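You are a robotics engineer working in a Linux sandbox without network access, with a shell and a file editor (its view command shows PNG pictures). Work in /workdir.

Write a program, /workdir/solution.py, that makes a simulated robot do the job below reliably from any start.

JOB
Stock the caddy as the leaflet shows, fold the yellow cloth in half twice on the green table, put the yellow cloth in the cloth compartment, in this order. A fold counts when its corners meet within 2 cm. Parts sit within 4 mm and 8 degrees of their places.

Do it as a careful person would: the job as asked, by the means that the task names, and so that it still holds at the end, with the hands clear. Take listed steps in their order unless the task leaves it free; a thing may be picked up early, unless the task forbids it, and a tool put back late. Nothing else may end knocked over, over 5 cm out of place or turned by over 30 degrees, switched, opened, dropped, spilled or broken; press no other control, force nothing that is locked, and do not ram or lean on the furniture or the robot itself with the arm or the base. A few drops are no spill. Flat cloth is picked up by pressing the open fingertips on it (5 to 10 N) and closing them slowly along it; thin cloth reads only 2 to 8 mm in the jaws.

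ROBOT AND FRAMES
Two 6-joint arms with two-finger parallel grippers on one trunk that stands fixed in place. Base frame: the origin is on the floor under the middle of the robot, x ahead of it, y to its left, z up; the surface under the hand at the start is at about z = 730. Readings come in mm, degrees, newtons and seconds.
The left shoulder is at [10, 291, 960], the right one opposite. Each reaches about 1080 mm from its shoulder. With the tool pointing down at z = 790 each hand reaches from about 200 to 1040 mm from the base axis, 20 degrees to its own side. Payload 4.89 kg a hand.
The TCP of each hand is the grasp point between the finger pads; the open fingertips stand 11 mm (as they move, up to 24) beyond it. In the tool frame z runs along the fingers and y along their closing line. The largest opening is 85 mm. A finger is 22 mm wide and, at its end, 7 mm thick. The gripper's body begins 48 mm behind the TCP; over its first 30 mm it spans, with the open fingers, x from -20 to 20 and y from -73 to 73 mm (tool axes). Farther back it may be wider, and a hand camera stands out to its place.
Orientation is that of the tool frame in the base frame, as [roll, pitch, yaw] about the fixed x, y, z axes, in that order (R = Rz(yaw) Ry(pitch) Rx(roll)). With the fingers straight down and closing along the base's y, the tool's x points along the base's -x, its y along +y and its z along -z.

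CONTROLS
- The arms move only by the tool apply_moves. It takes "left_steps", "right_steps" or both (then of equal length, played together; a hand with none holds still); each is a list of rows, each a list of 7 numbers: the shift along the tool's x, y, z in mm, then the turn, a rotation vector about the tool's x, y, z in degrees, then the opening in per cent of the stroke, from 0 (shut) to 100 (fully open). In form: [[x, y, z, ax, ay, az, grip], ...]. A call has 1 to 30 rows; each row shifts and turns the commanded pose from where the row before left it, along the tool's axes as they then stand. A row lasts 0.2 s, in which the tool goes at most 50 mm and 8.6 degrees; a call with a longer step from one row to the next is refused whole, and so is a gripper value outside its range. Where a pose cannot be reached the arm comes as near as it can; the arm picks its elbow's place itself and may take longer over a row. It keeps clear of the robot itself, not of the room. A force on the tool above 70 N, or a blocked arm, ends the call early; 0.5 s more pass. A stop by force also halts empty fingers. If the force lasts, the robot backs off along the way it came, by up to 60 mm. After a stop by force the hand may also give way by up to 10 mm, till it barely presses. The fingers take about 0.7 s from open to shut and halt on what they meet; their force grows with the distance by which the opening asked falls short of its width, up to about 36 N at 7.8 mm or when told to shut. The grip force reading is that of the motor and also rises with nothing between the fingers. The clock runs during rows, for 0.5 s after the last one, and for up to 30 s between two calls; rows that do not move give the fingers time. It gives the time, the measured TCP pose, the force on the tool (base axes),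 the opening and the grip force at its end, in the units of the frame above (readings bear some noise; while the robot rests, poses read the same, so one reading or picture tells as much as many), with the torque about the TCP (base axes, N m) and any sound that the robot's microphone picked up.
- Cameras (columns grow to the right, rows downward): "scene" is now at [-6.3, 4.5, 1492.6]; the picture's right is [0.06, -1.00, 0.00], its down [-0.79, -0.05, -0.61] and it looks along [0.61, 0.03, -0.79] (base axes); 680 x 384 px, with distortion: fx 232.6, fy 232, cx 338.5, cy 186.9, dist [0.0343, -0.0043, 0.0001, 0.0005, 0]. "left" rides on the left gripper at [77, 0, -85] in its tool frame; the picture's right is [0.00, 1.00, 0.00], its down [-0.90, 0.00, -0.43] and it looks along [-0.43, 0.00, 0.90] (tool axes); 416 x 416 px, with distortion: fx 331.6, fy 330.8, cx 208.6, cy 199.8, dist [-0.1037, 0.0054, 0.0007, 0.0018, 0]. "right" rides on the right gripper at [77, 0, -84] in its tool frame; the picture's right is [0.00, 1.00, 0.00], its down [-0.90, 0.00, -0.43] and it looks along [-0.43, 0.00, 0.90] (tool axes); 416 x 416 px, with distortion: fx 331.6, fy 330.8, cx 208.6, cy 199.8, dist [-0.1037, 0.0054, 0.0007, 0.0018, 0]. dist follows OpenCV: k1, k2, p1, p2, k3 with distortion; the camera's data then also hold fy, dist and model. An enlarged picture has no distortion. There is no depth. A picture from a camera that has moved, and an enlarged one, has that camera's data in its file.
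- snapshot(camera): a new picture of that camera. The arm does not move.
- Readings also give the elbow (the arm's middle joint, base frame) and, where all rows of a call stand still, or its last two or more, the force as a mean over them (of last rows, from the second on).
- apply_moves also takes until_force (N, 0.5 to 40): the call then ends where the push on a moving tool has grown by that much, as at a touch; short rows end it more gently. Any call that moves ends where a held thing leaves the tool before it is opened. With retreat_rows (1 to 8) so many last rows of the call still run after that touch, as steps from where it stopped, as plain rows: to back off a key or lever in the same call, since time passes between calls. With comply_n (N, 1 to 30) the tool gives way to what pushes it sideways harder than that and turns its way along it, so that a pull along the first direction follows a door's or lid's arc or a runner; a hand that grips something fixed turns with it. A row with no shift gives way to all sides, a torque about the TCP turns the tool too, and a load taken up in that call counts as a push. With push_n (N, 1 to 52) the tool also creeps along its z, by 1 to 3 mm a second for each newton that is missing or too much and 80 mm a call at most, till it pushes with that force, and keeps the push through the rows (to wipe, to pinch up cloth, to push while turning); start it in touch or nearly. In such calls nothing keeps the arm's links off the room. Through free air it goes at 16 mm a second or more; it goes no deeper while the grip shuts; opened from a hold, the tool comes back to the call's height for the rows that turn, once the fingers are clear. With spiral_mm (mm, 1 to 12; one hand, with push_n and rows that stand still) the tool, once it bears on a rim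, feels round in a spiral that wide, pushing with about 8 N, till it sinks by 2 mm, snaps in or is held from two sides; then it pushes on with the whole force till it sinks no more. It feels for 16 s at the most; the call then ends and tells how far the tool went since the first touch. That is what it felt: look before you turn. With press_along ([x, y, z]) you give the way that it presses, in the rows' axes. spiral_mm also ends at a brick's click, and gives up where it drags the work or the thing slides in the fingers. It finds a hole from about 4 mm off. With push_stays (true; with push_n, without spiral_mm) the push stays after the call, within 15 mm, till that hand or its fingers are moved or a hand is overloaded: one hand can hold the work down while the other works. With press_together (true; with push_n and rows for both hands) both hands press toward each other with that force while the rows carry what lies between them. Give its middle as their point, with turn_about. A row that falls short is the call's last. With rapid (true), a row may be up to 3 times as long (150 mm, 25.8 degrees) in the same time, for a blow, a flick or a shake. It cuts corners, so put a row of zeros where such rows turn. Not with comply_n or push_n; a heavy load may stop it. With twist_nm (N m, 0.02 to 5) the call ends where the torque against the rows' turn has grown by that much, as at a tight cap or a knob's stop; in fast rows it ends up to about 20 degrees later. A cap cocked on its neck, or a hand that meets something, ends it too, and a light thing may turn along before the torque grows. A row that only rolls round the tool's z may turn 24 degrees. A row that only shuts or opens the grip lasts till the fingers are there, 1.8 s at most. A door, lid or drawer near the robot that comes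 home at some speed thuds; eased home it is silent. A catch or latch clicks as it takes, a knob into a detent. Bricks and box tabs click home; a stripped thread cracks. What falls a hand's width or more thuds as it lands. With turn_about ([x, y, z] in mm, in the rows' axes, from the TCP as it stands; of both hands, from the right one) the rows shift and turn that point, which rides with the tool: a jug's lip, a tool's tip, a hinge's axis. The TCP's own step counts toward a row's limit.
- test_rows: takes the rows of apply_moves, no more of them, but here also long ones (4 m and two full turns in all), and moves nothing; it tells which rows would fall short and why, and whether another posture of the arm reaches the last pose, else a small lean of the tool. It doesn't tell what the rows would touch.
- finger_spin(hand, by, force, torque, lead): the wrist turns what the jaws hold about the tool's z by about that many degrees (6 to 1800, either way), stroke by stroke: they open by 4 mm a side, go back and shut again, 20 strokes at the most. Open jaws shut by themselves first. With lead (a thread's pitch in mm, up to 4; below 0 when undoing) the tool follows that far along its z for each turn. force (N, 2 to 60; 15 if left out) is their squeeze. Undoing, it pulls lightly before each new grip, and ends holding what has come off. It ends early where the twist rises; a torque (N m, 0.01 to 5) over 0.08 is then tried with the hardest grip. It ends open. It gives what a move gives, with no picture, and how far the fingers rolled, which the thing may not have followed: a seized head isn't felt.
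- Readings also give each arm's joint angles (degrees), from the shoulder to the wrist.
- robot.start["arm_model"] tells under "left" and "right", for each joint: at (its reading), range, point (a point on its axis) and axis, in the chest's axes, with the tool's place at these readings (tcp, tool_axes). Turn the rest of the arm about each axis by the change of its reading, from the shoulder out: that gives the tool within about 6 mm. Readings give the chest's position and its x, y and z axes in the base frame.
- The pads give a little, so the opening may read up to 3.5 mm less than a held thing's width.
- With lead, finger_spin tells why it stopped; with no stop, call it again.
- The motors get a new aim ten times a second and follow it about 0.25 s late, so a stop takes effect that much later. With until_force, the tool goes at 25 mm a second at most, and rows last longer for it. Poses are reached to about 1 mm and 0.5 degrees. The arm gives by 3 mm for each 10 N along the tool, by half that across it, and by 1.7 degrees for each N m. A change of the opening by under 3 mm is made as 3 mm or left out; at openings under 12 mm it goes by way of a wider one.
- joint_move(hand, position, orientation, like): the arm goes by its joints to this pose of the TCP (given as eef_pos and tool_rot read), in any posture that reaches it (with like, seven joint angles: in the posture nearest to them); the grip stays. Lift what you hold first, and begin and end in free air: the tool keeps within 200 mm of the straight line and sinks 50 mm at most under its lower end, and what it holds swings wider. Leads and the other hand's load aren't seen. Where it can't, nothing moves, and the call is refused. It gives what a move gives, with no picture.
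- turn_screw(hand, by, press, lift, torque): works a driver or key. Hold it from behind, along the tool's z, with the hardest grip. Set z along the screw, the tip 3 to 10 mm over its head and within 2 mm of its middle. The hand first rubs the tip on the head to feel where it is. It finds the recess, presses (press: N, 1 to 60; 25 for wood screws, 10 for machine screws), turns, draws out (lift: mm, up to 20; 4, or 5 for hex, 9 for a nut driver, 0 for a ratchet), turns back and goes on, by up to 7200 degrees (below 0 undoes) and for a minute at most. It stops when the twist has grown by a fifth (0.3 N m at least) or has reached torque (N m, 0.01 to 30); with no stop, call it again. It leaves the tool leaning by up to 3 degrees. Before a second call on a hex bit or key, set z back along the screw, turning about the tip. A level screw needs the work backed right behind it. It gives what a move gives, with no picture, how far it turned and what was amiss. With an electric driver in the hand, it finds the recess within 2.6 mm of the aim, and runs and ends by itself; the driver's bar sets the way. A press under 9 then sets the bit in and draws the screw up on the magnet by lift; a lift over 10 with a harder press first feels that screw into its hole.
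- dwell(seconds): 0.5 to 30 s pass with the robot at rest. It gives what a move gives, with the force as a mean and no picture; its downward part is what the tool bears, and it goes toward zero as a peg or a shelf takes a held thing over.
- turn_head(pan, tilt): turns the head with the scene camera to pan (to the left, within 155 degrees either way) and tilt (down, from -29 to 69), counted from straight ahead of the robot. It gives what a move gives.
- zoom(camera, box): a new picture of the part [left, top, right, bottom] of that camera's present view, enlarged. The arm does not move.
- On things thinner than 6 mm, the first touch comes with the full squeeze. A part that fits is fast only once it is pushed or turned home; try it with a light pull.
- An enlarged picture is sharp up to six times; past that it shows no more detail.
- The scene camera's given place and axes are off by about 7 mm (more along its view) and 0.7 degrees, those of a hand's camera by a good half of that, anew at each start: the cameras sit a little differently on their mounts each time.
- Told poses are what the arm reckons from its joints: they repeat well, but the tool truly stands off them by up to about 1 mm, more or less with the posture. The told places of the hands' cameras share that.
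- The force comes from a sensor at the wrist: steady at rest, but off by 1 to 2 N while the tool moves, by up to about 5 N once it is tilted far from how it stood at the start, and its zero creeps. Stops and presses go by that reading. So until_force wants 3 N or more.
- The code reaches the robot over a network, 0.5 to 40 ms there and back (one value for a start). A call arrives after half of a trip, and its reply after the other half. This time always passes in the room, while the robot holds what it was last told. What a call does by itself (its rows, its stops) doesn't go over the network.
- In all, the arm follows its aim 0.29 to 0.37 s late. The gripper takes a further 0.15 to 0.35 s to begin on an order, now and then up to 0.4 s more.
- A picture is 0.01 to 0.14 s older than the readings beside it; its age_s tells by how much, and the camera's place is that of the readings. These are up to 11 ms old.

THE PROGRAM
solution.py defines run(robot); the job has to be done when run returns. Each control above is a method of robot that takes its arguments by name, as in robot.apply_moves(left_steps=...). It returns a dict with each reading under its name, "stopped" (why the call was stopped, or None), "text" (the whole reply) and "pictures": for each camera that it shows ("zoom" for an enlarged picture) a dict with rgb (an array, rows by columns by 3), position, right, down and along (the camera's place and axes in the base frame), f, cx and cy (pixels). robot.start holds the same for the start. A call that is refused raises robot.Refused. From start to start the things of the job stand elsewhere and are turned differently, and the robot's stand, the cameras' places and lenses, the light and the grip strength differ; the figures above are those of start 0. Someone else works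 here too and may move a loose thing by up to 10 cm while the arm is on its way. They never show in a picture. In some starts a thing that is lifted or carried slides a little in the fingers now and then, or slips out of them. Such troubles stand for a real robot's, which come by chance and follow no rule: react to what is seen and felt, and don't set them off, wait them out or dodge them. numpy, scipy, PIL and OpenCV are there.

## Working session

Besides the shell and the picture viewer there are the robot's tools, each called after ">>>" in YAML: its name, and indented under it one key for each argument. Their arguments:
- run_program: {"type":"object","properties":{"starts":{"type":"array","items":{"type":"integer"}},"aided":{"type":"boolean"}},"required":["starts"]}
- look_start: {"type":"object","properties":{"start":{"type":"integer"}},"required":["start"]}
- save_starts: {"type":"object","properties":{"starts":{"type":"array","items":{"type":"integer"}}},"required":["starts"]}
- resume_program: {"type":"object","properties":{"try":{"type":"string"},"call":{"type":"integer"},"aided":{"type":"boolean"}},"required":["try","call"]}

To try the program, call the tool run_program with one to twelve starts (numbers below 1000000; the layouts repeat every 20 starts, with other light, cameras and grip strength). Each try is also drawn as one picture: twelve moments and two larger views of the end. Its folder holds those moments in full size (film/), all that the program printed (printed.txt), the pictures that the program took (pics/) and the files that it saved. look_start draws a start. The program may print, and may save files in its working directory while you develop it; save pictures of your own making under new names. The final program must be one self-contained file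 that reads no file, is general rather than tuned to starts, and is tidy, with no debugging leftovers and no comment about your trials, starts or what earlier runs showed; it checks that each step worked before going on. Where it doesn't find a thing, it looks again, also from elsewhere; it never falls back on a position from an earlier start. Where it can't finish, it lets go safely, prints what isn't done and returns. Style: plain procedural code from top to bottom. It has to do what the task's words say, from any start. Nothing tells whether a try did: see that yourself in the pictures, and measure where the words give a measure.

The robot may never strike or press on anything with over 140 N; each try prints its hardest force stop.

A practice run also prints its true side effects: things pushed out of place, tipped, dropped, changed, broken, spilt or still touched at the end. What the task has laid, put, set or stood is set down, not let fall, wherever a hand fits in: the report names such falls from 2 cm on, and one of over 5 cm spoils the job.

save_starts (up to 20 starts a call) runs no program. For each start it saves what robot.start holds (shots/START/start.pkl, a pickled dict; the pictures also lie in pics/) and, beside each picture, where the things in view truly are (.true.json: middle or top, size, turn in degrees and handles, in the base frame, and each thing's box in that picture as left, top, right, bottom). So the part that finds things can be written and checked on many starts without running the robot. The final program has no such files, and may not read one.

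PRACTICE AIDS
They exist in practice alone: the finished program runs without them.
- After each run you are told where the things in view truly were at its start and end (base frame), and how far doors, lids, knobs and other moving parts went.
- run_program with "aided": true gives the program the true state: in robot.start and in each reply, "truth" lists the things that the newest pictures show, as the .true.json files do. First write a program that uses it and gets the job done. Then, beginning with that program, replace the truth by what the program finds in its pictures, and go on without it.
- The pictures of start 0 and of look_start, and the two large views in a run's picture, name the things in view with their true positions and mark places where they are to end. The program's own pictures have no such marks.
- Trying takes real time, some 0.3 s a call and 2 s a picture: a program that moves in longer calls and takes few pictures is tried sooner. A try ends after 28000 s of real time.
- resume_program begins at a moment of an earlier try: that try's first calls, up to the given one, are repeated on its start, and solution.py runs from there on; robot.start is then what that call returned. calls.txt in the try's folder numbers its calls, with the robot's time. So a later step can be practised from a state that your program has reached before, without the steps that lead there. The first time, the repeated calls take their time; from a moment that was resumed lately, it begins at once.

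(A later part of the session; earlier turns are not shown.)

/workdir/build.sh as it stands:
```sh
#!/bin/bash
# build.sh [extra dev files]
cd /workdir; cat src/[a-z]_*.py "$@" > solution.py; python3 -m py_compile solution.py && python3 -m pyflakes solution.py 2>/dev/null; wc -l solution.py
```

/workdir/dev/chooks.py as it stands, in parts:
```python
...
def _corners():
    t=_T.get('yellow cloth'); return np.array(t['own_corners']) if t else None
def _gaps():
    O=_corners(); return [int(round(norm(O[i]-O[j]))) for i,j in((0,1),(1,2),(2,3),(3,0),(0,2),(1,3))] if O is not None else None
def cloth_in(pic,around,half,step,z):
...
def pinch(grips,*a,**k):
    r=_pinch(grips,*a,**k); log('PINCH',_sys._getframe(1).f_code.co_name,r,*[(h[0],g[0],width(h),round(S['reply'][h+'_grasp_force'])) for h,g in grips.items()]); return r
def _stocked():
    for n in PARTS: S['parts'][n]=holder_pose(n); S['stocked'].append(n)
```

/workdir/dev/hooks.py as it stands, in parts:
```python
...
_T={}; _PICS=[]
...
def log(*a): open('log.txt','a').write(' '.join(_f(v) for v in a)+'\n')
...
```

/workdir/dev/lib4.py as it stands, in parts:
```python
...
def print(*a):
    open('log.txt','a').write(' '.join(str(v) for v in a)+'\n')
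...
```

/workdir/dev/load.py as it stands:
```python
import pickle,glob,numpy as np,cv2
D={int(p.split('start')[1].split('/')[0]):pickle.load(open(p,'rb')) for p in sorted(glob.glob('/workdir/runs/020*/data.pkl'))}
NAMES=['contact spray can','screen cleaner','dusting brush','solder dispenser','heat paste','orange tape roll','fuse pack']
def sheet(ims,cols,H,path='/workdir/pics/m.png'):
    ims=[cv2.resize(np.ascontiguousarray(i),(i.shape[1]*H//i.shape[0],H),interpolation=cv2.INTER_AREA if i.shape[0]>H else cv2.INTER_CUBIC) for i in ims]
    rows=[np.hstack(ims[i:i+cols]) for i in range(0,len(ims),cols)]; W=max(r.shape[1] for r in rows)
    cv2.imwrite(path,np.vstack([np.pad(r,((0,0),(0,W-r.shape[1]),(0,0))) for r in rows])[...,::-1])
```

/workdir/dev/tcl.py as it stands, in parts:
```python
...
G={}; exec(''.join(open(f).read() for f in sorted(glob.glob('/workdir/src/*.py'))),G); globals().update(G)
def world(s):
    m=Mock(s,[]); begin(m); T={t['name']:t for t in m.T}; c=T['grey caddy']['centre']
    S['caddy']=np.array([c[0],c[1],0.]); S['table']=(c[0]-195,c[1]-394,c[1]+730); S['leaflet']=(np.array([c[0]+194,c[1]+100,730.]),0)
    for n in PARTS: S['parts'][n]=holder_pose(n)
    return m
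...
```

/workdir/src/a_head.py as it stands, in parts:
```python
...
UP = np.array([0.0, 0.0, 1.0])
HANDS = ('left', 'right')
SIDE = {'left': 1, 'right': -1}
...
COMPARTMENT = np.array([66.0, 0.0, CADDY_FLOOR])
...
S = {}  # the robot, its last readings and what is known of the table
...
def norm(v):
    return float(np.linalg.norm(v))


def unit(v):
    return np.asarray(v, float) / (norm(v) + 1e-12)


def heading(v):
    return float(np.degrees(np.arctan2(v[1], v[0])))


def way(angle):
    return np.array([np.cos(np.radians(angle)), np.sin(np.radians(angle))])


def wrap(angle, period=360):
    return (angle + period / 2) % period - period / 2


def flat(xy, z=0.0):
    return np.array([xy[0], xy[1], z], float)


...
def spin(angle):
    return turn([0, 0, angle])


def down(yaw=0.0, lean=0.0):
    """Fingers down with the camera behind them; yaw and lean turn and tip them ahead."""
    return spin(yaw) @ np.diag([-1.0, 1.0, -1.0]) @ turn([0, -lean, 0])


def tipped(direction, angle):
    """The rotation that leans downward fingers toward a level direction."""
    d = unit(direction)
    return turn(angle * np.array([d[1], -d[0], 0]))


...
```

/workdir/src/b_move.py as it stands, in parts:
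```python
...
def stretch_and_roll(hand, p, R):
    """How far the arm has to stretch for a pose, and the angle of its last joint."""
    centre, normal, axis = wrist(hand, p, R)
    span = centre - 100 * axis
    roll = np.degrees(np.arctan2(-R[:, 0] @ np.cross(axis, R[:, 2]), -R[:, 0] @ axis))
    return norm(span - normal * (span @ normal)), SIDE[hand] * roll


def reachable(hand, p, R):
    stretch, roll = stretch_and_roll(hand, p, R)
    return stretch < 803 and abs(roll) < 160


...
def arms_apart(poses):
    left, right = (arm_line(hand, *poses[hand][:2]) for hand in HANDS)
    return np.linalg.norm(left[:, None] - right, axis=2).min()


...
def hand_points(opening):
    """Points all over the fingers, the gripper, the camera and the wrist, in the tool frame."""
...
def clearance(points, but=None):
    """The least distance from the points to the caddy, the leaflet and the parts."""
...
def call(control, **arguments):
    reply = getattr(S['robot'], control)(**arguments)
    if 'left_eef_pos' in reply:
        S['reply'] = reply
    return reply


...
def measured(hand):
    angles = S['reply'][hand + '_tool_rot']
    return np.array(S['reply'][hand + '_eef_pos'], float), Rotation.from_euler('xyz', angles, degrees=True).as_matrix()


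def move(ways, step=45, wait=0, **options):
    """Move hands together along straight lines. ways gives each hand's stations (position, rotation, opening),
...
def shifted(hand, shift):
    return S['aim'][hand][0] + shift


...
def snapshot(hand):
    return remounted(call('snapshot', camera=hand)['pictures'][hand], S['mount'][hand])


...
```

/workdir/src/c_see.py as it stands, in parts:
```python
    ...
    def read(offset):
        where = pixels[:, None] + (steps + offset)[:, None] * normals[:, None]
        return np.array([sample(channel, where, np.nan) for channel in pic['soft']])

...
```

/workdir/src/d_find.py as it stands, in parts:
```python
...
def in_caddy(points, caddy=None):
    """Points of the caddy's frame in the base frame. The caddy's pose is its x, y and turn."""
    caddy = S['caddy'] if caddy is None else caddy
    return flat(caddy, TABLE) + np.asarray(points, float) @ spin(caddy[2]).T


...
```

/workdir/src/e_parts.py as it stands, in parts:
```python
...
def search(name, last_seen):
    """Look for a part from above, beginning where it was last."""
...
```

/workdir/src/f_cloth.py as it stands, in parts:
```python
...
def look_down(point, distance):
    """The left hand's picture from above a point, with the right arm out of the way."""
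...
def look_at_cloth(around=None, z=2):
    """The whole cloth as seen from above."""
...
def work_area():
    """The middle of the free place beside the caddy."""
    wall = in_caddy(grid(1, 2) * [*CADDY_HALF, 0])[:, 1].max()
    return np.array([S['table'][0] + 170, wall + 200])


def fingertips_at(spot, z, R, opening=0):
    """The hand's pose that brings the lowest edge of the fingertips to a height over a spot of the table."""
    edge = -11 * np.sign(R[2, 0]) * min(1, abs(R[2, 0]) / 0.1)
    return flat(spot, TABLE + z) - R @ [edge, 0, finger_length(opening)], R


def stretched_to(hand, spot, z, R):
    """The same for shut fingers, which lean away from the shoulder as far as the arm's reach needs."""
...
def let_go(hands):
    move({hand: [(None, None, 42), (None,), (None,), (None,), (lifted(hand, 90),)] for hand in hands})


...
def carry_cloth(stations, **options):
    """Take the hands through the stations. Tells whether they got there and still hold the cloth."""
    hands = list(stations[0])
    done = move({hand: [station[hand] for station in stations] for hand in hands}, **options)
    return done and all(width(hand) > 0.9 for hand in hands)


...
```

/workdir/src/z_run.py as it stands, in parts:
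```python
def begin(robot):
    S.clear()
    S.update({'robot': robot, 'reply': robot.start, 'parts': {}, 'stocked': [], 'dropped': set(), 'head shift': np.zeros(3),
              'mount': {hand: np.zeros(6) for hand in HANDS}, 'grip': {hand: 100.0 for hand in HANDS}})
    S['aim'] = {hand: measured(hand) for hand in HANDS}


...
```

View /workdir/pics/m.png

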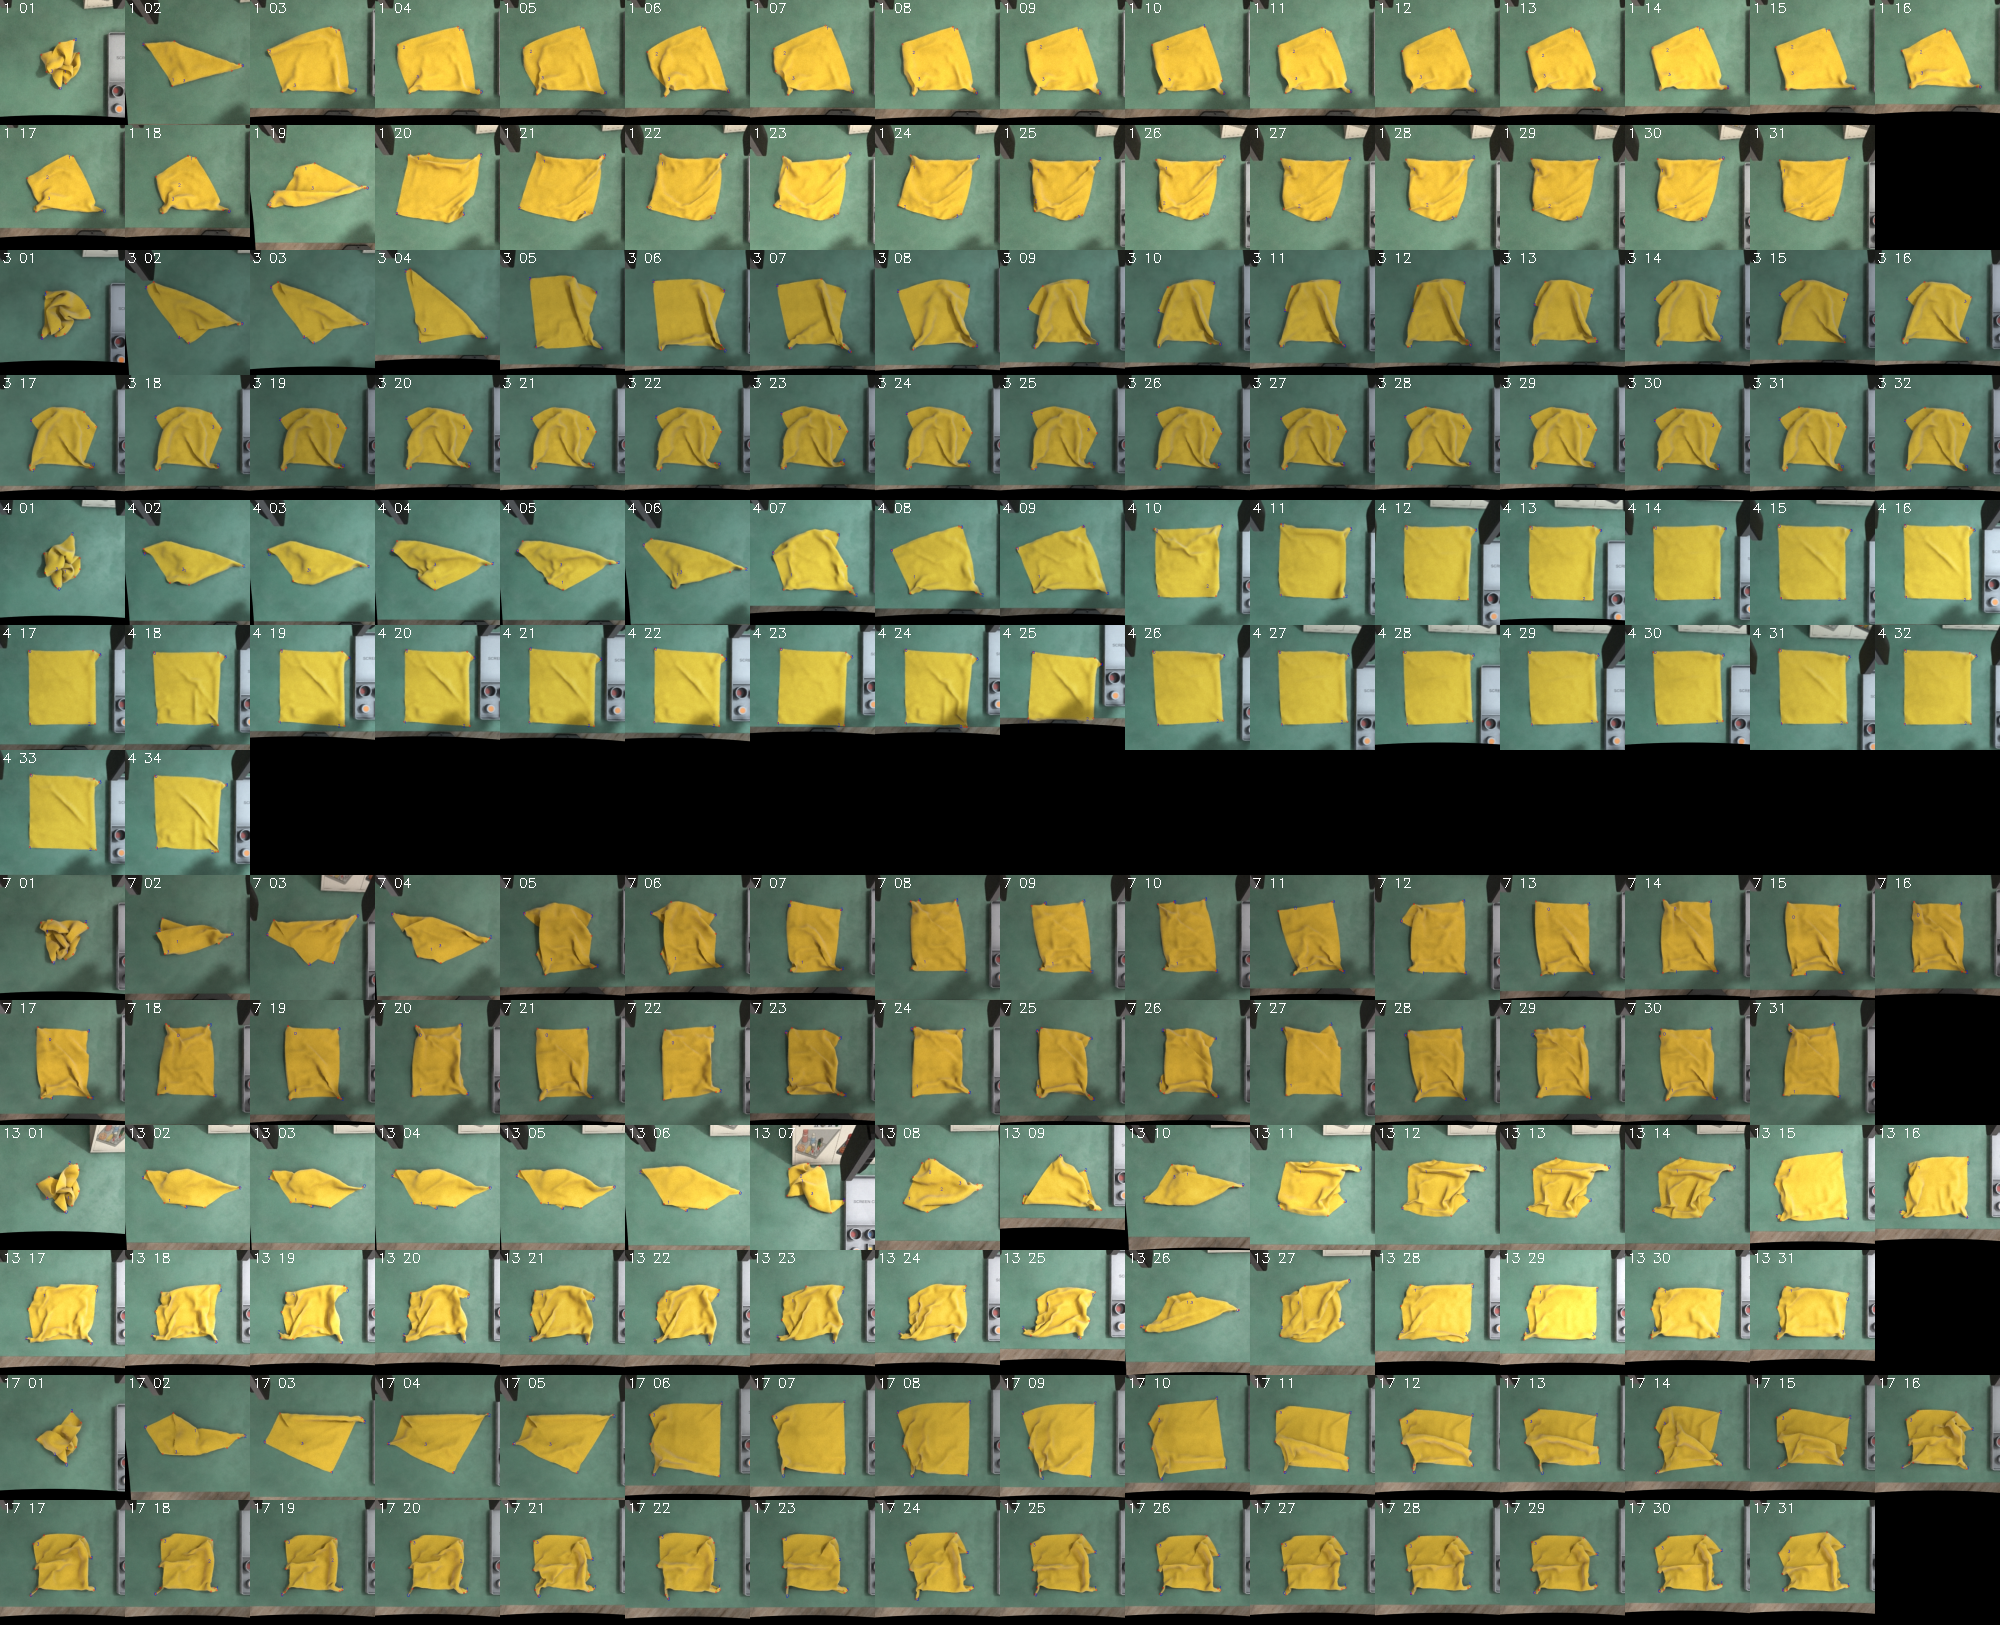

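```bash
cd /workdir && python3 - <<'EOF'
import glob,cv2,numpy as np
rows=[[],[]]
for s in (0,2,5,9,11,18):
    f=sorted(glob.glob(f'runs/025_start{s}/top*.png'))
    for k in (0,1): rows[k].append(cv2.resize(cv2.imread(f[-2+k])[110:350,110:350],(330,330),interpolation=cv2.INTER_CUBIC))
cv2.imwrite('pics/m.png',np.vstack([np.hstack(r) for r in rows]))
EOF
for s in 5 11 18; do echo == $s; sed -n '/^FOLD1/,$p' runs/025_start$s/log.txt | grep -v TEXT| cut -c1-170; done
```

```text
== 5
FOLD1 210.9 (274 8 272 10 281 265)
#87 214.9 appl hover:1199 (l [643.4 253.5 767.9] F [0.00 0.30 0.10] w 64.4 gf 0)
#88 216.4 appl press:1172 (l [644.5 253.5 749.1] F [-1.8 0.20 6.1] w 64.8 gf 1)
#89 217.5 appl press:1172 (l [644.5 253.5 749.0] F [-2.4 0.60 8.0] w 64.8 gf 1)
#90 229.0 appl slide_fingers:1189 (l [643.3 253.7 759.4] F [0.00 -0.40 -0.60] w 2.8 gf 5)
PINCH second_fold True (l [643.8 253.8] 2.8 5)
#91 231.7 appl carry_cloth:1224 (l [672.0 173.3 879.7] F [-0.60 1.6 -0.20] w 2.8 gf 5)
#92 235.4 appl carry_cloth:1224 (l [672.6 331.8 761.1] F [-0.40 -2.6 1.30] w 2.8 gf 5)
#93 238.3 appl lay_doubled:1403 (l [672.7 384.2 880.6] F [-0.10 -2.2 0.70] w 13.6 gf 0)
#94 241.6 appl look_down:1067 (l [698.8 254.2 1120.0] F [0.30 1.30 -0.80] w 85.2 gf 0) (r [600.1 -76.6 990.5] F [0.10 -0.60 -0.30] w 85.2 gf 0)
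#95 None snap snapshot:304
LOOK 9 run t 241.6 open 0.24 sides [128.0 135.0 131.7 121.1] flaws [10.4 10.8 9.5 10.4] gaps (16 9 14 7 17 13)
FOLD2 241.6 (16 9 14 7 17 13)
#96 245.5 appl hover:1199 (l [664.3 320.4 768.6] F [-0.50 -0.20 1.20] w 60.4 gf 0)
#97 247.0 appl press:1172 (l [663.5 322.3 750.6] F [-4.0 2.2 9.8] w 61.6 gf 3)
#98 250.9 appl slide_fingers:1189 (l [664.9 295.6 759.4] F [0.50 0.90 0.30] w 3.2 gf 28)
PINCH put_away True (l [664.1 319.2] 3.2 28)
#99 255.8 appl carry_cloth:1224 (l [750.1 -66.1 919.9] F [0.50 0.70 -0.30] w 3.2 gf 28)
#100 258.1 appl let_go:1212 (l [750.2 -65.9 920.0] F [0.50 0.90 -0.20] w 42.0 gf 0)
#101 261.4 appl look_down:1067 (l [714.1 -39.6 1116.9] F [0.00 0.50 0.10] w 85.2 gf 0) (r [600.8 -370.0 991.1] F [-0.20 -0.60 -0.50] w 85.2 gf 0)
#102 None snap snapshot:304
LOOK 10 run t 261.4 open 0.21 sides [128.0 97.2 128.7 116.1] flaws [9.9 11.1 11.9 10.8] gaps (36 11 52 17 35 51)
STOW 261.4 (36 11 52 17 35 51) [[44.8 -11.2 1.00] [36.8 -46.2 2.0] [47.8 -46.2 2.0] [39.8 4.8 0.00]]
#103 265.9 appl travel:291 (l [430.1 479.6 1050.7] F [-0.40 0.00 -0.20] w 85.2 gf 0)
== 11
FOLD1 207.7 (272 2 272 2 274 270)
#84 211.6 appl hover:1199 (l [577.4 250.3 767.1] F [0.70 0.40 0.20] w 64.4 gf 0)
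#85 212.9 appl press:1172 (l [578.4 250.9 749.3] F [-1.30 -1.20 6.9] w 64.8 gf 2)
#86 221.9 appl slide_fingers:1189 (l [578.3 250.9 760.0] F [-0.10 0.30 -0.10] w 4.1 gf 5)
PINCH second_fold True (l [577.6 250.9] 4.1 5)
#87 224.7 appl carry_cloth:1224 (l [526.1 172.4 878.9] F [0.00 0.20 0.40] w 4.1 gf 5)
#88 228.3 appl carry_cloth:1224 (l [526.6 331.0 760.7] F [0.20 0.20 1.7] w 4.1 gf 4)
#89 231.1 appl lay_doubled:1403 (l [525.3 383.1 880.7] F [-0.10 0.40 1.7] w 14.1 gf 0)
#90 234.5 appl look_down:1067 (l [552.1 252.1 1119.9] F [-0.60 -0.60 0.60] w 85.1 gf 0) (r [523.7 -77.5 990.7] F [0.40 -0.60 -0.60] w 85.1 gf 0)
#91 None snap snapshot:304
LOOK 9 run t 234.5 open 0.23 sides [129.3 117.3 131.4 125.6] flaws [9.9 10.8 10.2 10.1] gaps (17 18 26 14 27 9)
FOLD2 234.5 (17 18 26 14 27 9)
#92 238.5 appl hover:1199 (l [523.0 313.2 768.3] F [0.00 -0.70 0.60] w 60.3 gf 0)
#93 239.9 appl press:1172 (l [523.1 314.3 750.6] F [-2.8 1.8 9.5] w 61.0 gf 3)
#94 243.7 appl slide_fingers:1189 (l [525.9 287.9 760.0] F [0.00 -0.70 1.10] w 3.7 gf 8)
PINCH put_away True (l [523.3 311.5] 3.7 8)
#95 248.1 appl carry_cloth:1224 (l [591.8 -19.2 919.7] F [-7.1 24.9 -0.50] w 3.7 gf 8)
#96 250.0 appl let_go:1212 (l [591.8 -19.2 920.0] F [-7.8 25.5 -0.20] w 42.5 gf 0)
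#97 253.3 appl look_down:1067 (l [651.4 -56.1 1115.3] F [0.60 0.30 1.20] w 84.7 gf 0) (r [596.9 -371.1 990.3] F [-0.20 -0.30 -0.70] w 85.1 gf 0)
#98 None snap snapshot:304
LOOK 10 run t 253.3 open 0.17 sides [124.1 110.2 86.0 114.3] flaws [11.1 11.3 12.3 12.3] gaps (54 19 31 22 53 34)
STOW 253.3 (54 19 31 22 53 34) [[42.4 0.60 0.00] [16.4 47.6 0.00] [2.4 35.6 3.0] [26.4 15.6 0.00]]
#99 257.7 appl travel:291 (l [430.6 479.2 1050.8] F [0.50 -0.50 0.70] w 84.7 gf 0)
== 18
FOLD1 274.0 (274 4 278 4 278 274)
#113 278.0 appl hover:1199 (l [672.0 251.7 767.1] F [-0.20 -0.80 -0.20] w 64.4 gf 0)
#114 279.5 appl press:1172 (l [672.6 251.0 749.2] F [-0.50 -0.80 6.0] w 64.7 gf 1)
#115 290.6 appl slide_fingers:1189 (l [671.5 251.0 759.2] F [0.00 -0.40 -1.00] w 3.3 gf 5)
PINCH second_fold True (l [671.7 251.2] 3.3 5)
#116 293.5 appl carry_cloth:1224 (l [721.7 171.2 878.3] F [-0.70 -0.30 -0.30] w 3.3 gf 5)
#117 297.2 appl carry_cloth:1224 (l [722.4 330.7 761.4] F [-0.80 -0.90 -0.10] w 3.3 gf 5)
#118 300.1 appl lay_doubled:1403 (l [721.8 382.3 881.4] F [-0.80 -0.40 -0.40] w 14.5 gf 0)
#119 303.4 appl look_down:1067 (l [747.0 251.0 1119.7] F [0.30 -0.20 0.00] w 85.1 gf 0) (r [598.8 -78.2 989.7] F [0.60 0.40 0.20] w 85.1 gf 0)
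#120 None snap snapshot:304
LOOK 12 run t 303.4 open 0.25 sides [142.2 126.6 134.2 125.1] flaws [10.2 9.8 9.9 9.7] gaps (25 5 9 14 22 11)
FOLD2 303.4 (25 5 9 14 22 11)
#121 307.5 appl hover:1199 (l [711.5 325.5 768.9] F [0.40 0.00 -0.20] w 60.4 gf 0)
#122 309.0 appl press:1172 (l [712.5 326.2 750.8] F [-1.10 0.20 8.0] w 60.7 gf 2)
#123 312.9 appl slide_fingers:1189 (l [714.1 300.9 759.7] F [-0.10 -0.40 -0.40] w 3.3 gf 9)
PINCH put_away True (l [712.1 324.2] 3.3 9)
#124 318.2 appl carry_cloth:1224 (l [811.5 -108.6 916.9] F [-0.40 -0.10 -0.50] w 3.3 gf 9)
#125 319.1 appl carry_cloth:1224 (l [811.5 -109.7 915.5] F [-0.20 -0.30 -0.20] w 3.3 gf 10)
#126 321.4 appl let_go:1212 (l [811.5 -109.7 915.5] F [-0.60 0.00 0.00] w 41.9 gf 0)
#127 324.6 appl look_down:1067 (l [724.0 -40.0 1108.5] F [0.30 -0.20 -0.80] w 85.1 gf 0) (r [598.2 -371.6 989.1] F [0.30 0.40 0.10] w 85.1 gf 0)
#128 None snap snapshot:304
LOOK 13 run t 324.6 open 0.16 sides [99.7 86.0 133.0 96.9] flaws [12.6 14.6 11.4 10.9] gaps (15 22 33 13 22 26)
STOW 324.6 (15 22 33 13 22 26) [[57.8 -64.8 4.0] [53.8 -78.8 1.00] [65.8 -77.8 20.0] [54.8 -52.8 1.00]]
#129 329.1 appl travel:291 (l [432.3 481.5 1048.0] F [-0.10 -0.70 -0.40] w 85.1 gf 0)
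```

View /workdir/pics/m.png

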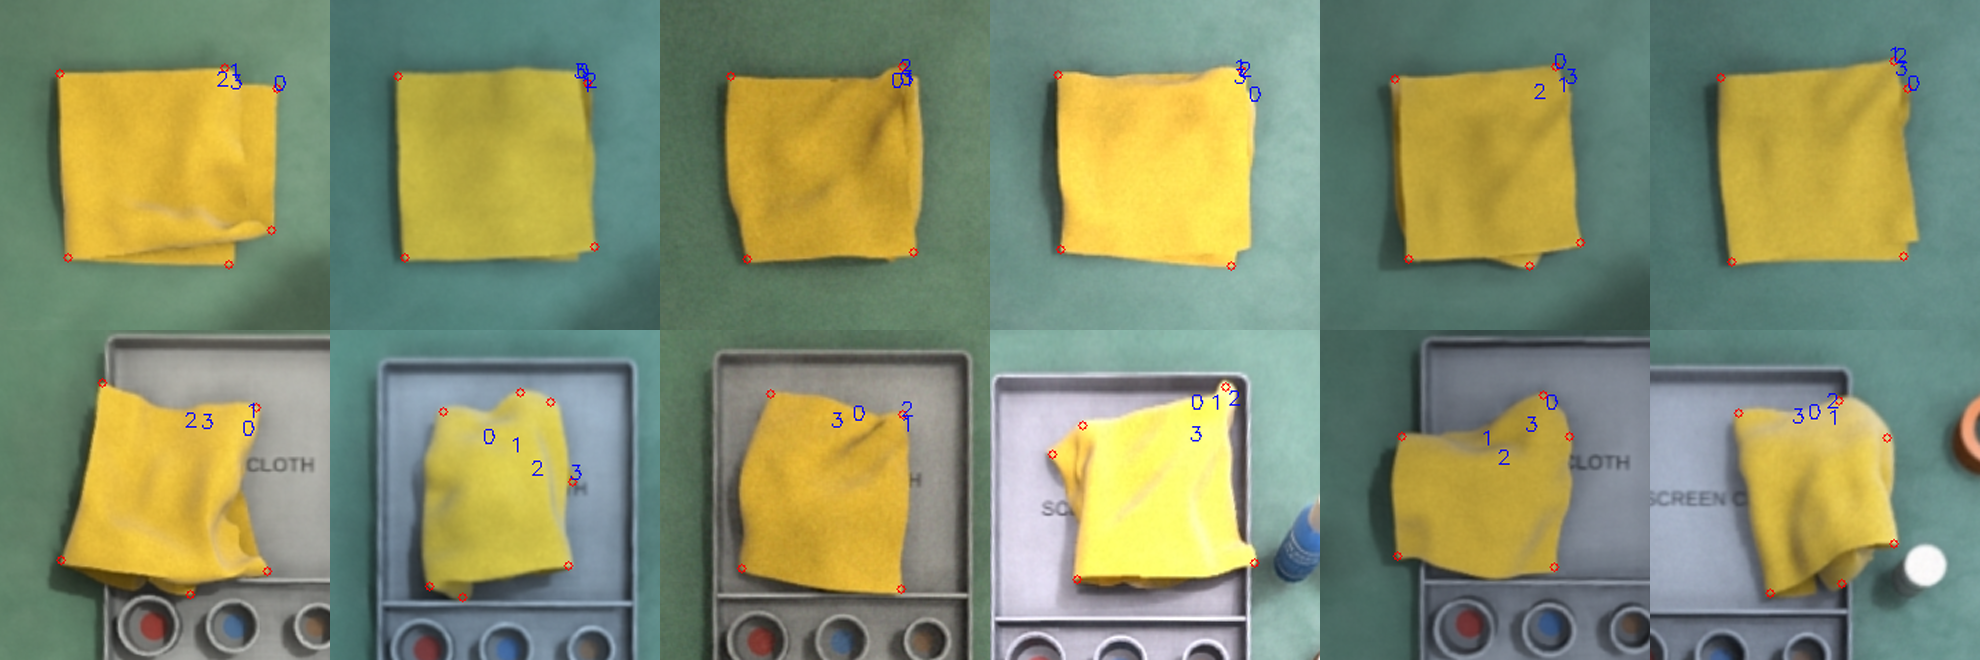

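```bash
cd /workdir && grep -E "fit_mount|table_bounds|find_leaflet|fit_caddy" runs/025_start11/log.txt; sed -n '80,86p' runs/025_start11/calls.txt | cut -c1-120; for s in 0 2 5 9 11 18; do echo $s $(grep -B4 -E "^(FLAT|FOLD1|FOLD2)" runs/025_start$s/log.txt | grep -E "look_down" | cut -d' ' -f1,2); done; ls runs | tr '\n' ' ' | cut -c1-3000
```

```text
    fit_caddy -> ([557.5 -51.4 0.31] 101)
    fit_mount -> ([3.2 2.1 -6.7 0.24 -0.19 -0.22] [553.0 -40.5 -0.15] 577)
    fit_mount -> ([-2.8 -5.0 7.9 0.41 -0.18 0.10] [552.6 -40.7 0.06] 595)
    fit_caddy -> ([557.5 -51.3 0.31] 100)
    table_bounds -> (355.6 -452.7 695.3)
    find_leaflet -> (0.86 ([748.6 83.3 730.0] 0.00))
80 201.1 s apply_moves
81 204.3 s apply_moves
82 207.7 s apply_moves
83 207.7 s snapshot
84 211.6 s apply_moves
85 212.9 s apply_moves
86 221.9 s apply_moves
0 #122 312.6 #130 347.2 #138 372.5
2 #195 497.4 #203 532.3 #211 560.2
5 #76 179.7 #85 210.9 #94 241.6
9 #105 254.3 #114 284.8 #123 310.6
11 #72 171.9 #81 204.3 #82 207.7 #90 234.5
18 #102 244.2 #111 274.0 #119 303.4
002_start0 003_start0 004_start0 004_start1 004_start2 005_start1 006_start0 006_start1 006_start2 006_start3 006_start4 006_start6 006_start7 006_start8 007_start0 008_start0 008_start1 008_start10 008_start11 008_start2 008_start3 008_start4 008_start6 008_start7 008_start8 009_start0 009_start1 009_start11 009_start13 009_start2 009_start3 009_start4 009_start7 010_start7 011_start7 012_start7 013_start7 014_start7 015_start7 016_start7 017_start7 018_start7 019_start7 020_start20 020_start21 020_start22 020_start23 020_start24 020_start25 020_start26 020_start28 020_start29 020_start33 020_start37 020_start38 021_start23 021_start9 022_start0 022_start1 022_start13 022_start17 022_start2 022_start4 022_start5 022_start6 022_start7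 022_start8 023_start0 023_start13 023_start17 023_start2 023_start5 023_start6 024_start0 024_start1 024_start11 024_start13 024_start3 024_start4 025_start0 025_start1 025_start11 025_start13 025_start17 025_start18 025_start2 025_start3 025_start4 025_start5 025_start7 025_start9 
```

```bash
cd /workdir && cat > dev/mkres.py <<'EOF'
import re,sys,glob,numpy as np
out={}
for d in sys.argv[1:]:
    L=open(d+'/log.txt').read()
    num=lambda s:[float(x) for x in re.findall(r'-?\d+\.?\d*',s)]
    m=[num(x) for x in re.findall(r'fit_mount -> (.*)',L)][-2:]; tb=num(re.search(r'table_bounds -> (.*)',L)[1]); lf=num(re.search(r'find_leaflet -> (.*)',L)[1])
    st=dict(left=m[0][:6],right=m[1][:6],caddy=m[1][6:9],table=tb,leaflet=lf[1:],name=d)
    for t in re.findall(r'^LOOK \d+ \S+ t (\S+)',L,re.M): out[float(t)]=out.get(float(t),[])+[st]
open('dev/res.py','w').write('_RES='+repr(out)+'''
def _resume(robot):
    begin(robot); t=robot.start['time']; r=call('snapshot',camera='left'); cands=[s for k,v in _RES.items() if abs(k-t)<0.35 for s in v]
    tc=_T.get('grey caddy'); st=min(cands,key=lambda s:norm(np.subtract(s['caddy'][:2],tc['centre'][:2])) if tc else 0)
    S.update(caddy=np.array(st['caddy']),table=tuple(st['table']),leaflet=(np.array(st['leaflet'][:3]),st['leaflet'][3]),mount={h:np.array(st[h]) for h in HANDS}); _stocked(); log('NOTE',st['name'],_tm.strftime('%X'))
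''')
EOF
python3 dev/mkres.py runs/025_start{0,2,5,9,11,18} && wc -c dev/res.py
cat > dev/two.py <<'EOF'

def corners_of(cloth, turned=0):
    angle = turned + wrap(cv2.minAreaRect(cloth[0].astype(np.float32))[2] - turned, 90)
    return np.array([cloth[0][np.argmax(cloth[0] @ way(angle + a))] for a in (-135, -45, 45, 135)])

def holding_at(holds, span, centre, z, angle=90, tilt=np.eye(3)):
    return {hand: stretched_to(hand, centre + SIDE[hand] * span / 2 * way(angle), z, tilt @ spin(angle) @ R) for hand, R in holds.items()}

def lay_doubled(holds, span, end, angle, length, lean, floor=0):
    ahead = way(angle + 90)
    travel = length + 45
    path = [(1, length + 26, 0), (1, length - 3, 0), (0.72, length - 22, 0), (0.22, 38, 0.6), (0, 12, 1)]
    stations = [holding_at(holds, span, end - share * travel * ahead, floor + z, angle, tipped(-ahead, lean * part)) for share, z, part in path]
    carry_cloth(stations[:1], wait=2, step=30)
    if not carry_cloth(stations[1:], step=18, wait=1): log('NOTE short')
    back = flat(ahead) * (150 - length)
    move({hand: [(shifted(hand, UP * 4), None, 14), (None,), (None,), (shifted(hand, back + UP * 24),), (shifted(hand, back + UP * 120),)] for hand in holds}, step=20)

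def fold(cloth, turned, opening, newtons, holds, end, final):
    corners = corners_of(cloth, turned)
    ends = (corners[2] + corners[3]) / 2, (corners[0] + corners[1]) / 2
    centre, along = np.mean(ends, 0), unit(ends[0] - ends[1])
    angle, grips = heading(along), {}
    line = cloth[1][abs((cloth[1] - centre) @ way(angle + 90)) < 1.5] @ along - centre @ along
    for hand, reach in zip(HANDS, (line.max() - 16, line.min() + 16)):
        spot = centre + reach * along; R = spin(angle) @ holds[hand]
        while not reachable(hand, *fingertips_at(spot, 0, R, opening)) and R[2, 2] < -0.8:
            R = tipped(-SIDE[hand] * along, 4) @ R
        grips[hand] = (spot, R, (0, 0))
    span = np.ptp(line) - 32
    if pinch(grips, opening, newtons) and carry_cloth([holding_at(holds, span, centre, 150, angle)]):
        lay_doubled(holds, span, end, final, 136 - opening / 2, 40)
    else:
        let_go(HANDS)

CLOSE = {'left': down(-180, 12), 'right': down(0, 12)}
def first_fold(cloth):
    fold(cloth, 0, 44, 6, {'left': down(-180), 'right': down(0)}, work_area() + [-30, -30], 132)
def second_fold(strip):
    fold(strip, -48, 54, 7, CLOSE, work_area() + [-70, -30], 90)
def put_away(quarter):
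    corners = corners_of(quarter)
    along = unit(corners[3] - corners[0]); angle = heading(along); inward = way(angle - 90)
    centre = (corners[0] + corners[3]) / 2; span = norm(corners[3] - corners[0]) - 34
    grips = {}
    for hand in HANDS:
        spot = centre + SIDE[hand] * span / 2 * along
        band = quarter[1][abs((quarter[1] - spot) @ along) < 11]
        spot = spot + inward * ((band - spot) @ inward).min()
        grips[hand] = (spot + 14 * inward, tipped(inward, 4) @ spin(angle) @ CLOSE[hand], 26 * inward)
    lift = [holding_at(CLOSE, span, centre + back * inward, z, angle) for back, z in ((55, 70), (110, 165))]
    ahead = way(S['caddy'][2]); end = in_caddy(COMPARTMENT)[:2] + 56 * ahead; angle = S['caddy'][2] + 90
    path = [(140, 165), (132, 118), (95, 100), (30, 42), (0, 16)]
    stations = [holding_at(CLOSE, span, end - back * ahead, z, angle) for back, z in path]
    if pinch(grips, 60, 8, 5) and carry_cloth(lift + stations[:1], step=25, wait=2):
        _shot('hang')
        if not carry_cloth(stations[1:], step=18, wait=1): log('NOTE short')
        _shot('down')
        move({hand: [(shifted(hand, UP * 6), None, 22), (None,), (None,), (shifted(hand, flat(ahead) * 22 + UP * 16),), (shifted(hand, flat(ahead) * 15 + UP * 120),)] for hand in HANDS}, step=20)
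    else:
        log('NOTE failed'); let_go(HANDS)
def _shot(tag): log('NOTE',tag,[measured(h)[0] for h in HANDS])
EOF
cat > dev/r_fold.py <<'EOF'
def _rel(): 
    O=_corners(); return (O-O.mean(0)).round().astype(int).tolist()
def run(robot):
    _resume(robot)
    cloth=cloth_in(snapshot('left'),work_area(),330,1,2); log('FLAT',S['reply']['time'],_gaps())
    first_fold(cloth); strip=look_at_cloth(work_area(),4); log('FOLD1',S['reply']['time'],_gaps())
    second_fold(strip); quarter=look_at_cloth(work_area(),8); log('FOLD2',S['reply']['time'],_gaps(),_rel())
    put_away(quarter); look_at_cloth(in_caddy(COMPARTMENT)[:2],14); log('STOW',S['reply']['time'],_gaps(),_rel(),_tm.strftime('%X'))
EOF
cat > dev/t8.py <<'EOF'
from tcl import *
exec(open('/workdir/dev/two.py').read(),G); G['log']=lambda *a:None
def rect(c,a,w,h):
    u=np.stack(np.meshgrid(np.arange(-w/2,w/2),np.arange(-h/2,h/2)),-1).reshape(-1,2); R=spin(a)[:2,:2]
    b=u[(abs(u[:,0])>w/2-1.5)|(abs(u[:,1])>h/2-1.5)]; return b@R.T+c,u@R.T+c
for s in (11,0,13,9,5,18):
    m=world(s); am=m.apply_moves; rec=[]
    def f(**kw):
        n=max(len(v) for k,v in kw.items() if 'steps' in k); worst=[999,0,0,999]
        for i in range(n):
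            r=am(**{k:v[i:i+1] for k,v in kw.items() if 'steps' in k})
            sr=[stretch_and_roll(h,*m.P[h]) for h in HANDS]
            worst=[min(worst[0],arms_apart(m.P)),max(worst[1],max(a for a,b in sr)),max(worst[2],max(abs(b) for a,b in sr)),min(worst[3],min(clearance(m.P[h][0]+hand_points(r[h+'_width'])@m.P[h][1].T) for h in HANDS))]
        rec.append(tuple(int(x) for x in worst)); return r
    G['snapshot']=lambda h:None
    look_down(work_area(),490); m.apply_moves=f; print(s,S['caddy'])
    W=work_area()
    for fn,c in (('first_fold',rect(W,0,274,274)),('second_fold',rect(W+[-30,-30]+40*way(42),42,134,274)),('put_away',rect(W+[-25,-30],0,130,134))):
        rec.clear(); G[fn](c); print('  ',fn,*rec); m.apply_moves=am; look_down(W,490); m.apply_moves=f
EOF
cd dev && python3 t8.py
```

```text
22533 dev/res.py
11 [553. -40.   0.]
   first_fold (236, 635, 100, 14) (236, 612, 100, -5) (236, 611, 100, -4) (236, 612, 100, -3) (236, 638, 100, 41) (227, 796, 95, 49) (239, 793, 95, -7) (239, 501, 95, -11)
   second_fold (129, 621, 142, 88) (129, 614, 141, 87) (129, 614, 141, 87) (129, 614, 141, 88) (134, 623, 142, 112) (142, 676, 134, 121) (152, 673, 98, 23) (152, 493, 101, 34)
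   put_away (126, 591, 96, 34) (126, 553, 94, 32) (126, 553, 94, 32) (127, 567, 94, 21) (135, 640, 95, 23) (150, 598, 77, -10) (150, 631, 77, -4)
0 [ 603. -140.    0.]
   first_fold (240, 663, 88, 14) (240, 575, 88, -5) (240, 574, 88, -4) (240, 575, 88, -3) (240, 603, 88, 41) (225, 795, 101, 42) (233, 792, 104, -7) (232, 467, 105, -11)
   second_fold (129, 670, 132, 88) (129, 564, 131, 87) (129, 564, 131, 87) (129, 564, 131, 88) (136, 575, 132, 112) (142, 651, 124, 121) (152, 647, 84, 23) (152, 431, 81, 34)
   put_away (126, 656, 82, 34) (126, 505, 80, 32) (126, 505, 80, 32) (127, 522, 81, 21) (135, 610, 85, 23) (150, 696, 86, -10) (150, 724, 86, -4)
13 [753.  10.   0.]
   first_fold (235, 794, 101, 14) (235, 790, 101, -5) (235, 789, 101, -4) (235, 790, 101, -3) (237, 795, 101, 40) (239, 828, 97, 80) (237, 828, 100, -7) (237, 682, 100, -11)
   second_fold (124, 782, 145, 89) (124, 779, 144, 87) (124, 779, 144, 87) (124, 779, 144, 88) (130, 784, 145, 112) (152, 792, 138, 95) (152, 790, 100, 23) (152, 642, 101, 34)
   put_away (126, 741, 99, 34) (126, 721, 98, 32) (126, 720, 98, 32) (127, 738, 98, 21) (135, 788, 98, 23) (150, 768, 78, -10) (150, 797, 78, -4)
9 [ 753. -140.    0.]
   first_fold (240, 782, 88, 14) (240, 696, 88, -5) (240, 695, 88, -4) (240, 696, 88, -3) (240, 719, 88, 41) (229, 793, 105, 78) (228, 792, 108, -7) (227, 593, 109, -11)
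   second_fold (129, 788, 133, 89) (129, 674, 132, 87) (129, 673, 132, 87) (129, 673, 133, 88) (136, 690, 133, 112) (142, 775, 125, 121) (152, 773, 85, 23) (152, 528, 84, 34)
   put_away (126, 774, 84, 34) (126, 618, 82, 32) (126, 618, 82, 32) (127, 638, 83, 21) (135, 729, 86, 23) (150, 786, 87, -11) (161, 810, 87, -7)
5 [703. -40.   0.]
   first_fold (238, 738, 98, 14) (238, 718, 98, -5) (238, 718, 98, -4) (238, 718, 98, -3) (238, 741, 98, 41) (233, 791, 99, 78) (236, 790, 101, -7) (236, 611, 101, -11)
   second_fold (129, 723, 141, 87) (129, 708, 140, 87) (129, 708, 140, 87) (129, 707, 140, 88) (135, 714, 141, 112) (142, 789, 133, 121) (152, 786, 95, 23) (152, 571, 95, 34)
   put_away (126, 708, 94, 34) (126, 649, 93, 32) (126, 649, 93, 32) (127, 666, 93, 21) (135, 747, 94, 23) (150, 734, 79, -10) (150, 763, 79, -4)
18 [753. -40.   0.]
   first_fold (238, 775, 97, 14) (238, 757, 97, -5) (238, 756, 97, -4) (238, 757, 97, -3) (238, 778, 97, 41) (235, 796, 99, 80) (234, 796, 102, -7) (234, 650, 102, -11)
   second_fold (129, 765, 141, 89) (129, 743, 140, 87) (129, 742, 140, 87) (129, 742, 140, 88) (136, 748, 141, 112) (149, 787, 134, 107) (152, 796, 94, 23) (152, 603, 95, 34)
   put_away (126, 750, 94, 34) (126, 685, 93, 32) (126, 684, 93, 32) (127, 703, 93, 21) (135, 785, 93, 23) (150, 780, 80, -10) (150, 809, 80, -4)
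```

```bash
cd /workdir && sed -i "s/{'left': down(-180), 'right': down(0)}, work_area() + \[-30, -30\], 132/{'left': down(-180), 'right': down(-180)}, work_area() + [-45, -20], 132/; s/down(-180, 12), 'right': down(0, 12)/down(-180, 15), 'right': down(0, 15)/" dev/two.py && cd dev && sed -i 's/W+\[-30,-30\]/W+[-45,-20]/' t8.py && python3 t8.py && cd .. && ./build.sh dev/two.py dev/hooks.py dev/chooks.py dev/res.py dev/r_fold.py
```

```text
11 [553. -40.   0.]
   first_fold (236, 635, 129, 59) (236, 612, 129, 56) (236, 611, 129, 56) (236, 612, 129, 56) (236, 638, 129, 70) (227, 793, 123, 78) (240, 790, 86, -6) (240, 499, 86, -7)
   second_fold (141, 608, 144, 89) (141, 603, 143, 90) (141, 602, 143, 91) (142, 602, 143, 91) (149, 610, 144, 118) (155, 666, 138, 113) (165, 663, 102, 16) (165, 485, 105, 29)
   put_away (139, 590, 98, 30) (139, 542, 96, 26) (139, 542, 96, 27) (139, 557, 96, 15) (148, 629, 97, 19) (163, 592, 78, -10) (163, 623, 78, -4)
0 [ 603. -140.    0.]
   first_fold (240, 663, 119, 59) (240, 575, 119, 56) (240, 574, 119, 56) (240, 575, 119, 56) (240, 603, 119, 70) (225, 790, 114, 71) (234, 787, 79, -6) (233, 462, 76, -7)
   second_fold (141, 669, 134, 89) (141, 549, 133, 90) (141, 549, 133, 91) (142, 549, 133, 91) (149, 558, 134, 118) (155, 642, 126, 115) (165, 639, 85, 16) (165, 423, 83, 29)
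   put_away (139, 655, 83, 30) (139, 495, 82, 26) (139, 495, 82, 27) (139, 513, 82, 15) (148, 600, 86, 19) (163, 688, 87, -10) (163, 716, 87, -4)
13 [753.  10.   0.]
   first_fold (235, 794, 123, 59) (235, 790, 123, 56) (235, 789, 123, 56) (235, 790, 123, 56) (237, 795, 123, 70) (240, 823, 118, 94) (238, 823, 83, -6) (238, 677, 81, -7)
   second_fold (141, 766, 146, 93) (141, 764, 146, 90) (141, 764, 146, 91) (142, 764, 146, 91) (149, 767, 146, 118) (163, 797, 140, 94) (165, 795, 101, 16) (165, 635, 103, 29)
   put_away (139, 740, 100, 30) (139, 712, 99, 26) (139, 711, 99, 27) (139, 729, 99, 15) (148, 792, 99, 19) (163, 763, 78, -10) (163, 792, 79, -4)
9 [ 753. -140.    0.]
   first_fold (240, 782, 114, 59) (240, 696, 114, 56) (240, 695, 114, 56) (240, 696, 114, 56) (240, 719, 114, 70) (229, 786, 109, 92) (229, 794, 74, -6) (228, 585, 72, -7)
   second_fold (141, 787, 135, 93) (141, 656, 134, 90) (141, 656, 134, 91) (142, 656, 134, 91) (149, 681, 135, 118) (155, 768, 127, 115) (165, 765, 86, 16) (165, 523, 85, 29)
   put_away (139, 773, 85, 30) (139, 610, 84, 26) (139, 610, 84, 27) (139, 630, 84, 15) (148, 720, 87, 19) (163, 793, 87, -11) (170, 817, 88, -6)
5 [703. -40.   0.]
   first_fold (238, 738, 122, 59) (238, 718, 122, 56) (238, 718, 122, 56) (238, 718, 122, 56) (238, 741, 122, 70) (233, 797, 116, 92) (237, 795, 81, -6) (237, 606, 80, -7)
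   second_fold (141, 723, 143, 90) (141, 693, 142, 90) (141, 693, 142, 91) (142, 692, 142, 91) (149, 697, 143, 118) (155, 780, 136, 113) (165, 778, 97, 16) (165, 564, 97, 29)
   put_away (139, 707, 96, 30) (139, 640, 94, 26) (139, 640, 94, 27) (139, 657, 94, 15) (148, 737, 95, 19) (163, 728, 80, -10) (163, 757, 80, -4)
18 [753. -40.   0.]
   first_fold (238, 775, 120, 59) (238, 757, 120, 56) (238, 756, 120, 56) (238, 757, 120, 56) (238, 778, 120, 70) (236, 791, 116, 94) (235, 797, 80, -6) (235, 644, 78, -7)
   second_fold (141, 764, 143, 93) (141, 727, 142, 90) (141, 727, 142, 91) (142, 726, 142, 91) (149, 731, 143, 118) (160, 793, 136, 104) (165, 791, 96, 16) (165, 596, 96, 29)
   put_away (139, 749, 95, 30) (139, 676, 94, 26) (139, 676, 94, 27) (139, 694, 94, 15) (148, 776, 95, 19) (163, 774, 80, -10) (163, 803, 81, -4)
1613 solution.py
```

>>> resume_program:
  try: "025_start11"
  call: 72
  aided: true

```text
start 11: the program ran to its end; ended at 268 s after 34 calls; force stops 0; side effects: none; picture: runs/026_start11/film.png
truly, at the start (base frame, mm): contact spray can middle [720.0, -187.0, 778.0], turned 178.0 degrees; screen cleaner middle [635.0, -388.0, 775.0], turned -154.0 degrees; dusting brush middle [791.0, -225.0, 768.0], turned 110.0 degrees; solder dispenser middle [547.0, -234.0, 761.0], turned 74.0 degrees; heat paste middle [492.0, -269.0, 749.0], turned -49.0 degrees; orange tape roll middle [490.0, -379.0, 739.0], turned 105.0 degrees; fuse pack middle [658.0, -212.0, 745.0], turned -158.0 degrees; yellow cloth middle [625.0, 322.0, 746.0], its own corners [[528.0, 359.0, 733.0], [579.0, 323.0, 731.0], [692.0, 241.0, 731.0], [642.0, 381.0, 734.0]], 24% lying open; green table top [698.0, 127.0, 730.0], turned -90.0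 degrees; cloth compartment top [619.0, -40.0, 736.0], turned -90.0 degrees; grey caddy middle [553.0, -40.0, 744.0], turned -90.0 degrees; leaflet middle [843.0, 78.0, 863.0], turned -91.0 degrees
truly, at the end (base frame, mm): contact spray can middle [720.0, -187.0, 778.0], turned 178.0 degrees; screen cleaner middle [635.0, -388.0, 775.0], turned -154.0 degrees; dusting brush middle [791.0, -225.0, 768.0], turned 110.0 degrees; solder dispenser middle [547.0, -234.0, 761.0], turned 74.0 degrees; heat paste middle [492.0, -269.0, 749.0], turned -49.0 degrees; orange tape roll middle [490.0, -379.0, 739.0], turned 105.0 degrees; fuse pack middle [658.0, -212.0, 745.0], turned -158.0 degrees; yellow cloth middle [652.0, -42.0, 742.0], its own corners [[605.0, 12.0, 737.0], [584.0, 22.0, 740.0], [571.0, 16.0, 739.0], [590.0, 7.0, 737.0]], 25% lying open; green table top [698.0, 127.0, 730.0], turned -90.0 degrees; cloth compartment top [619.0, -40.0, 736.0], turned -90.0 degrees; folded blue t-shirt middle [588.0, -652.0, 759.0], turned -89.0 degrees; leaflet middle [843.0, 78.0, 863.0], turned -91.0 degrees; folded blue t-shirt middle [584.0, -662.0, 739.0], turned -91.0 degrees; grey caddy middle [553.0, -40.0, 744.0], turned -90.0 degrees
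```

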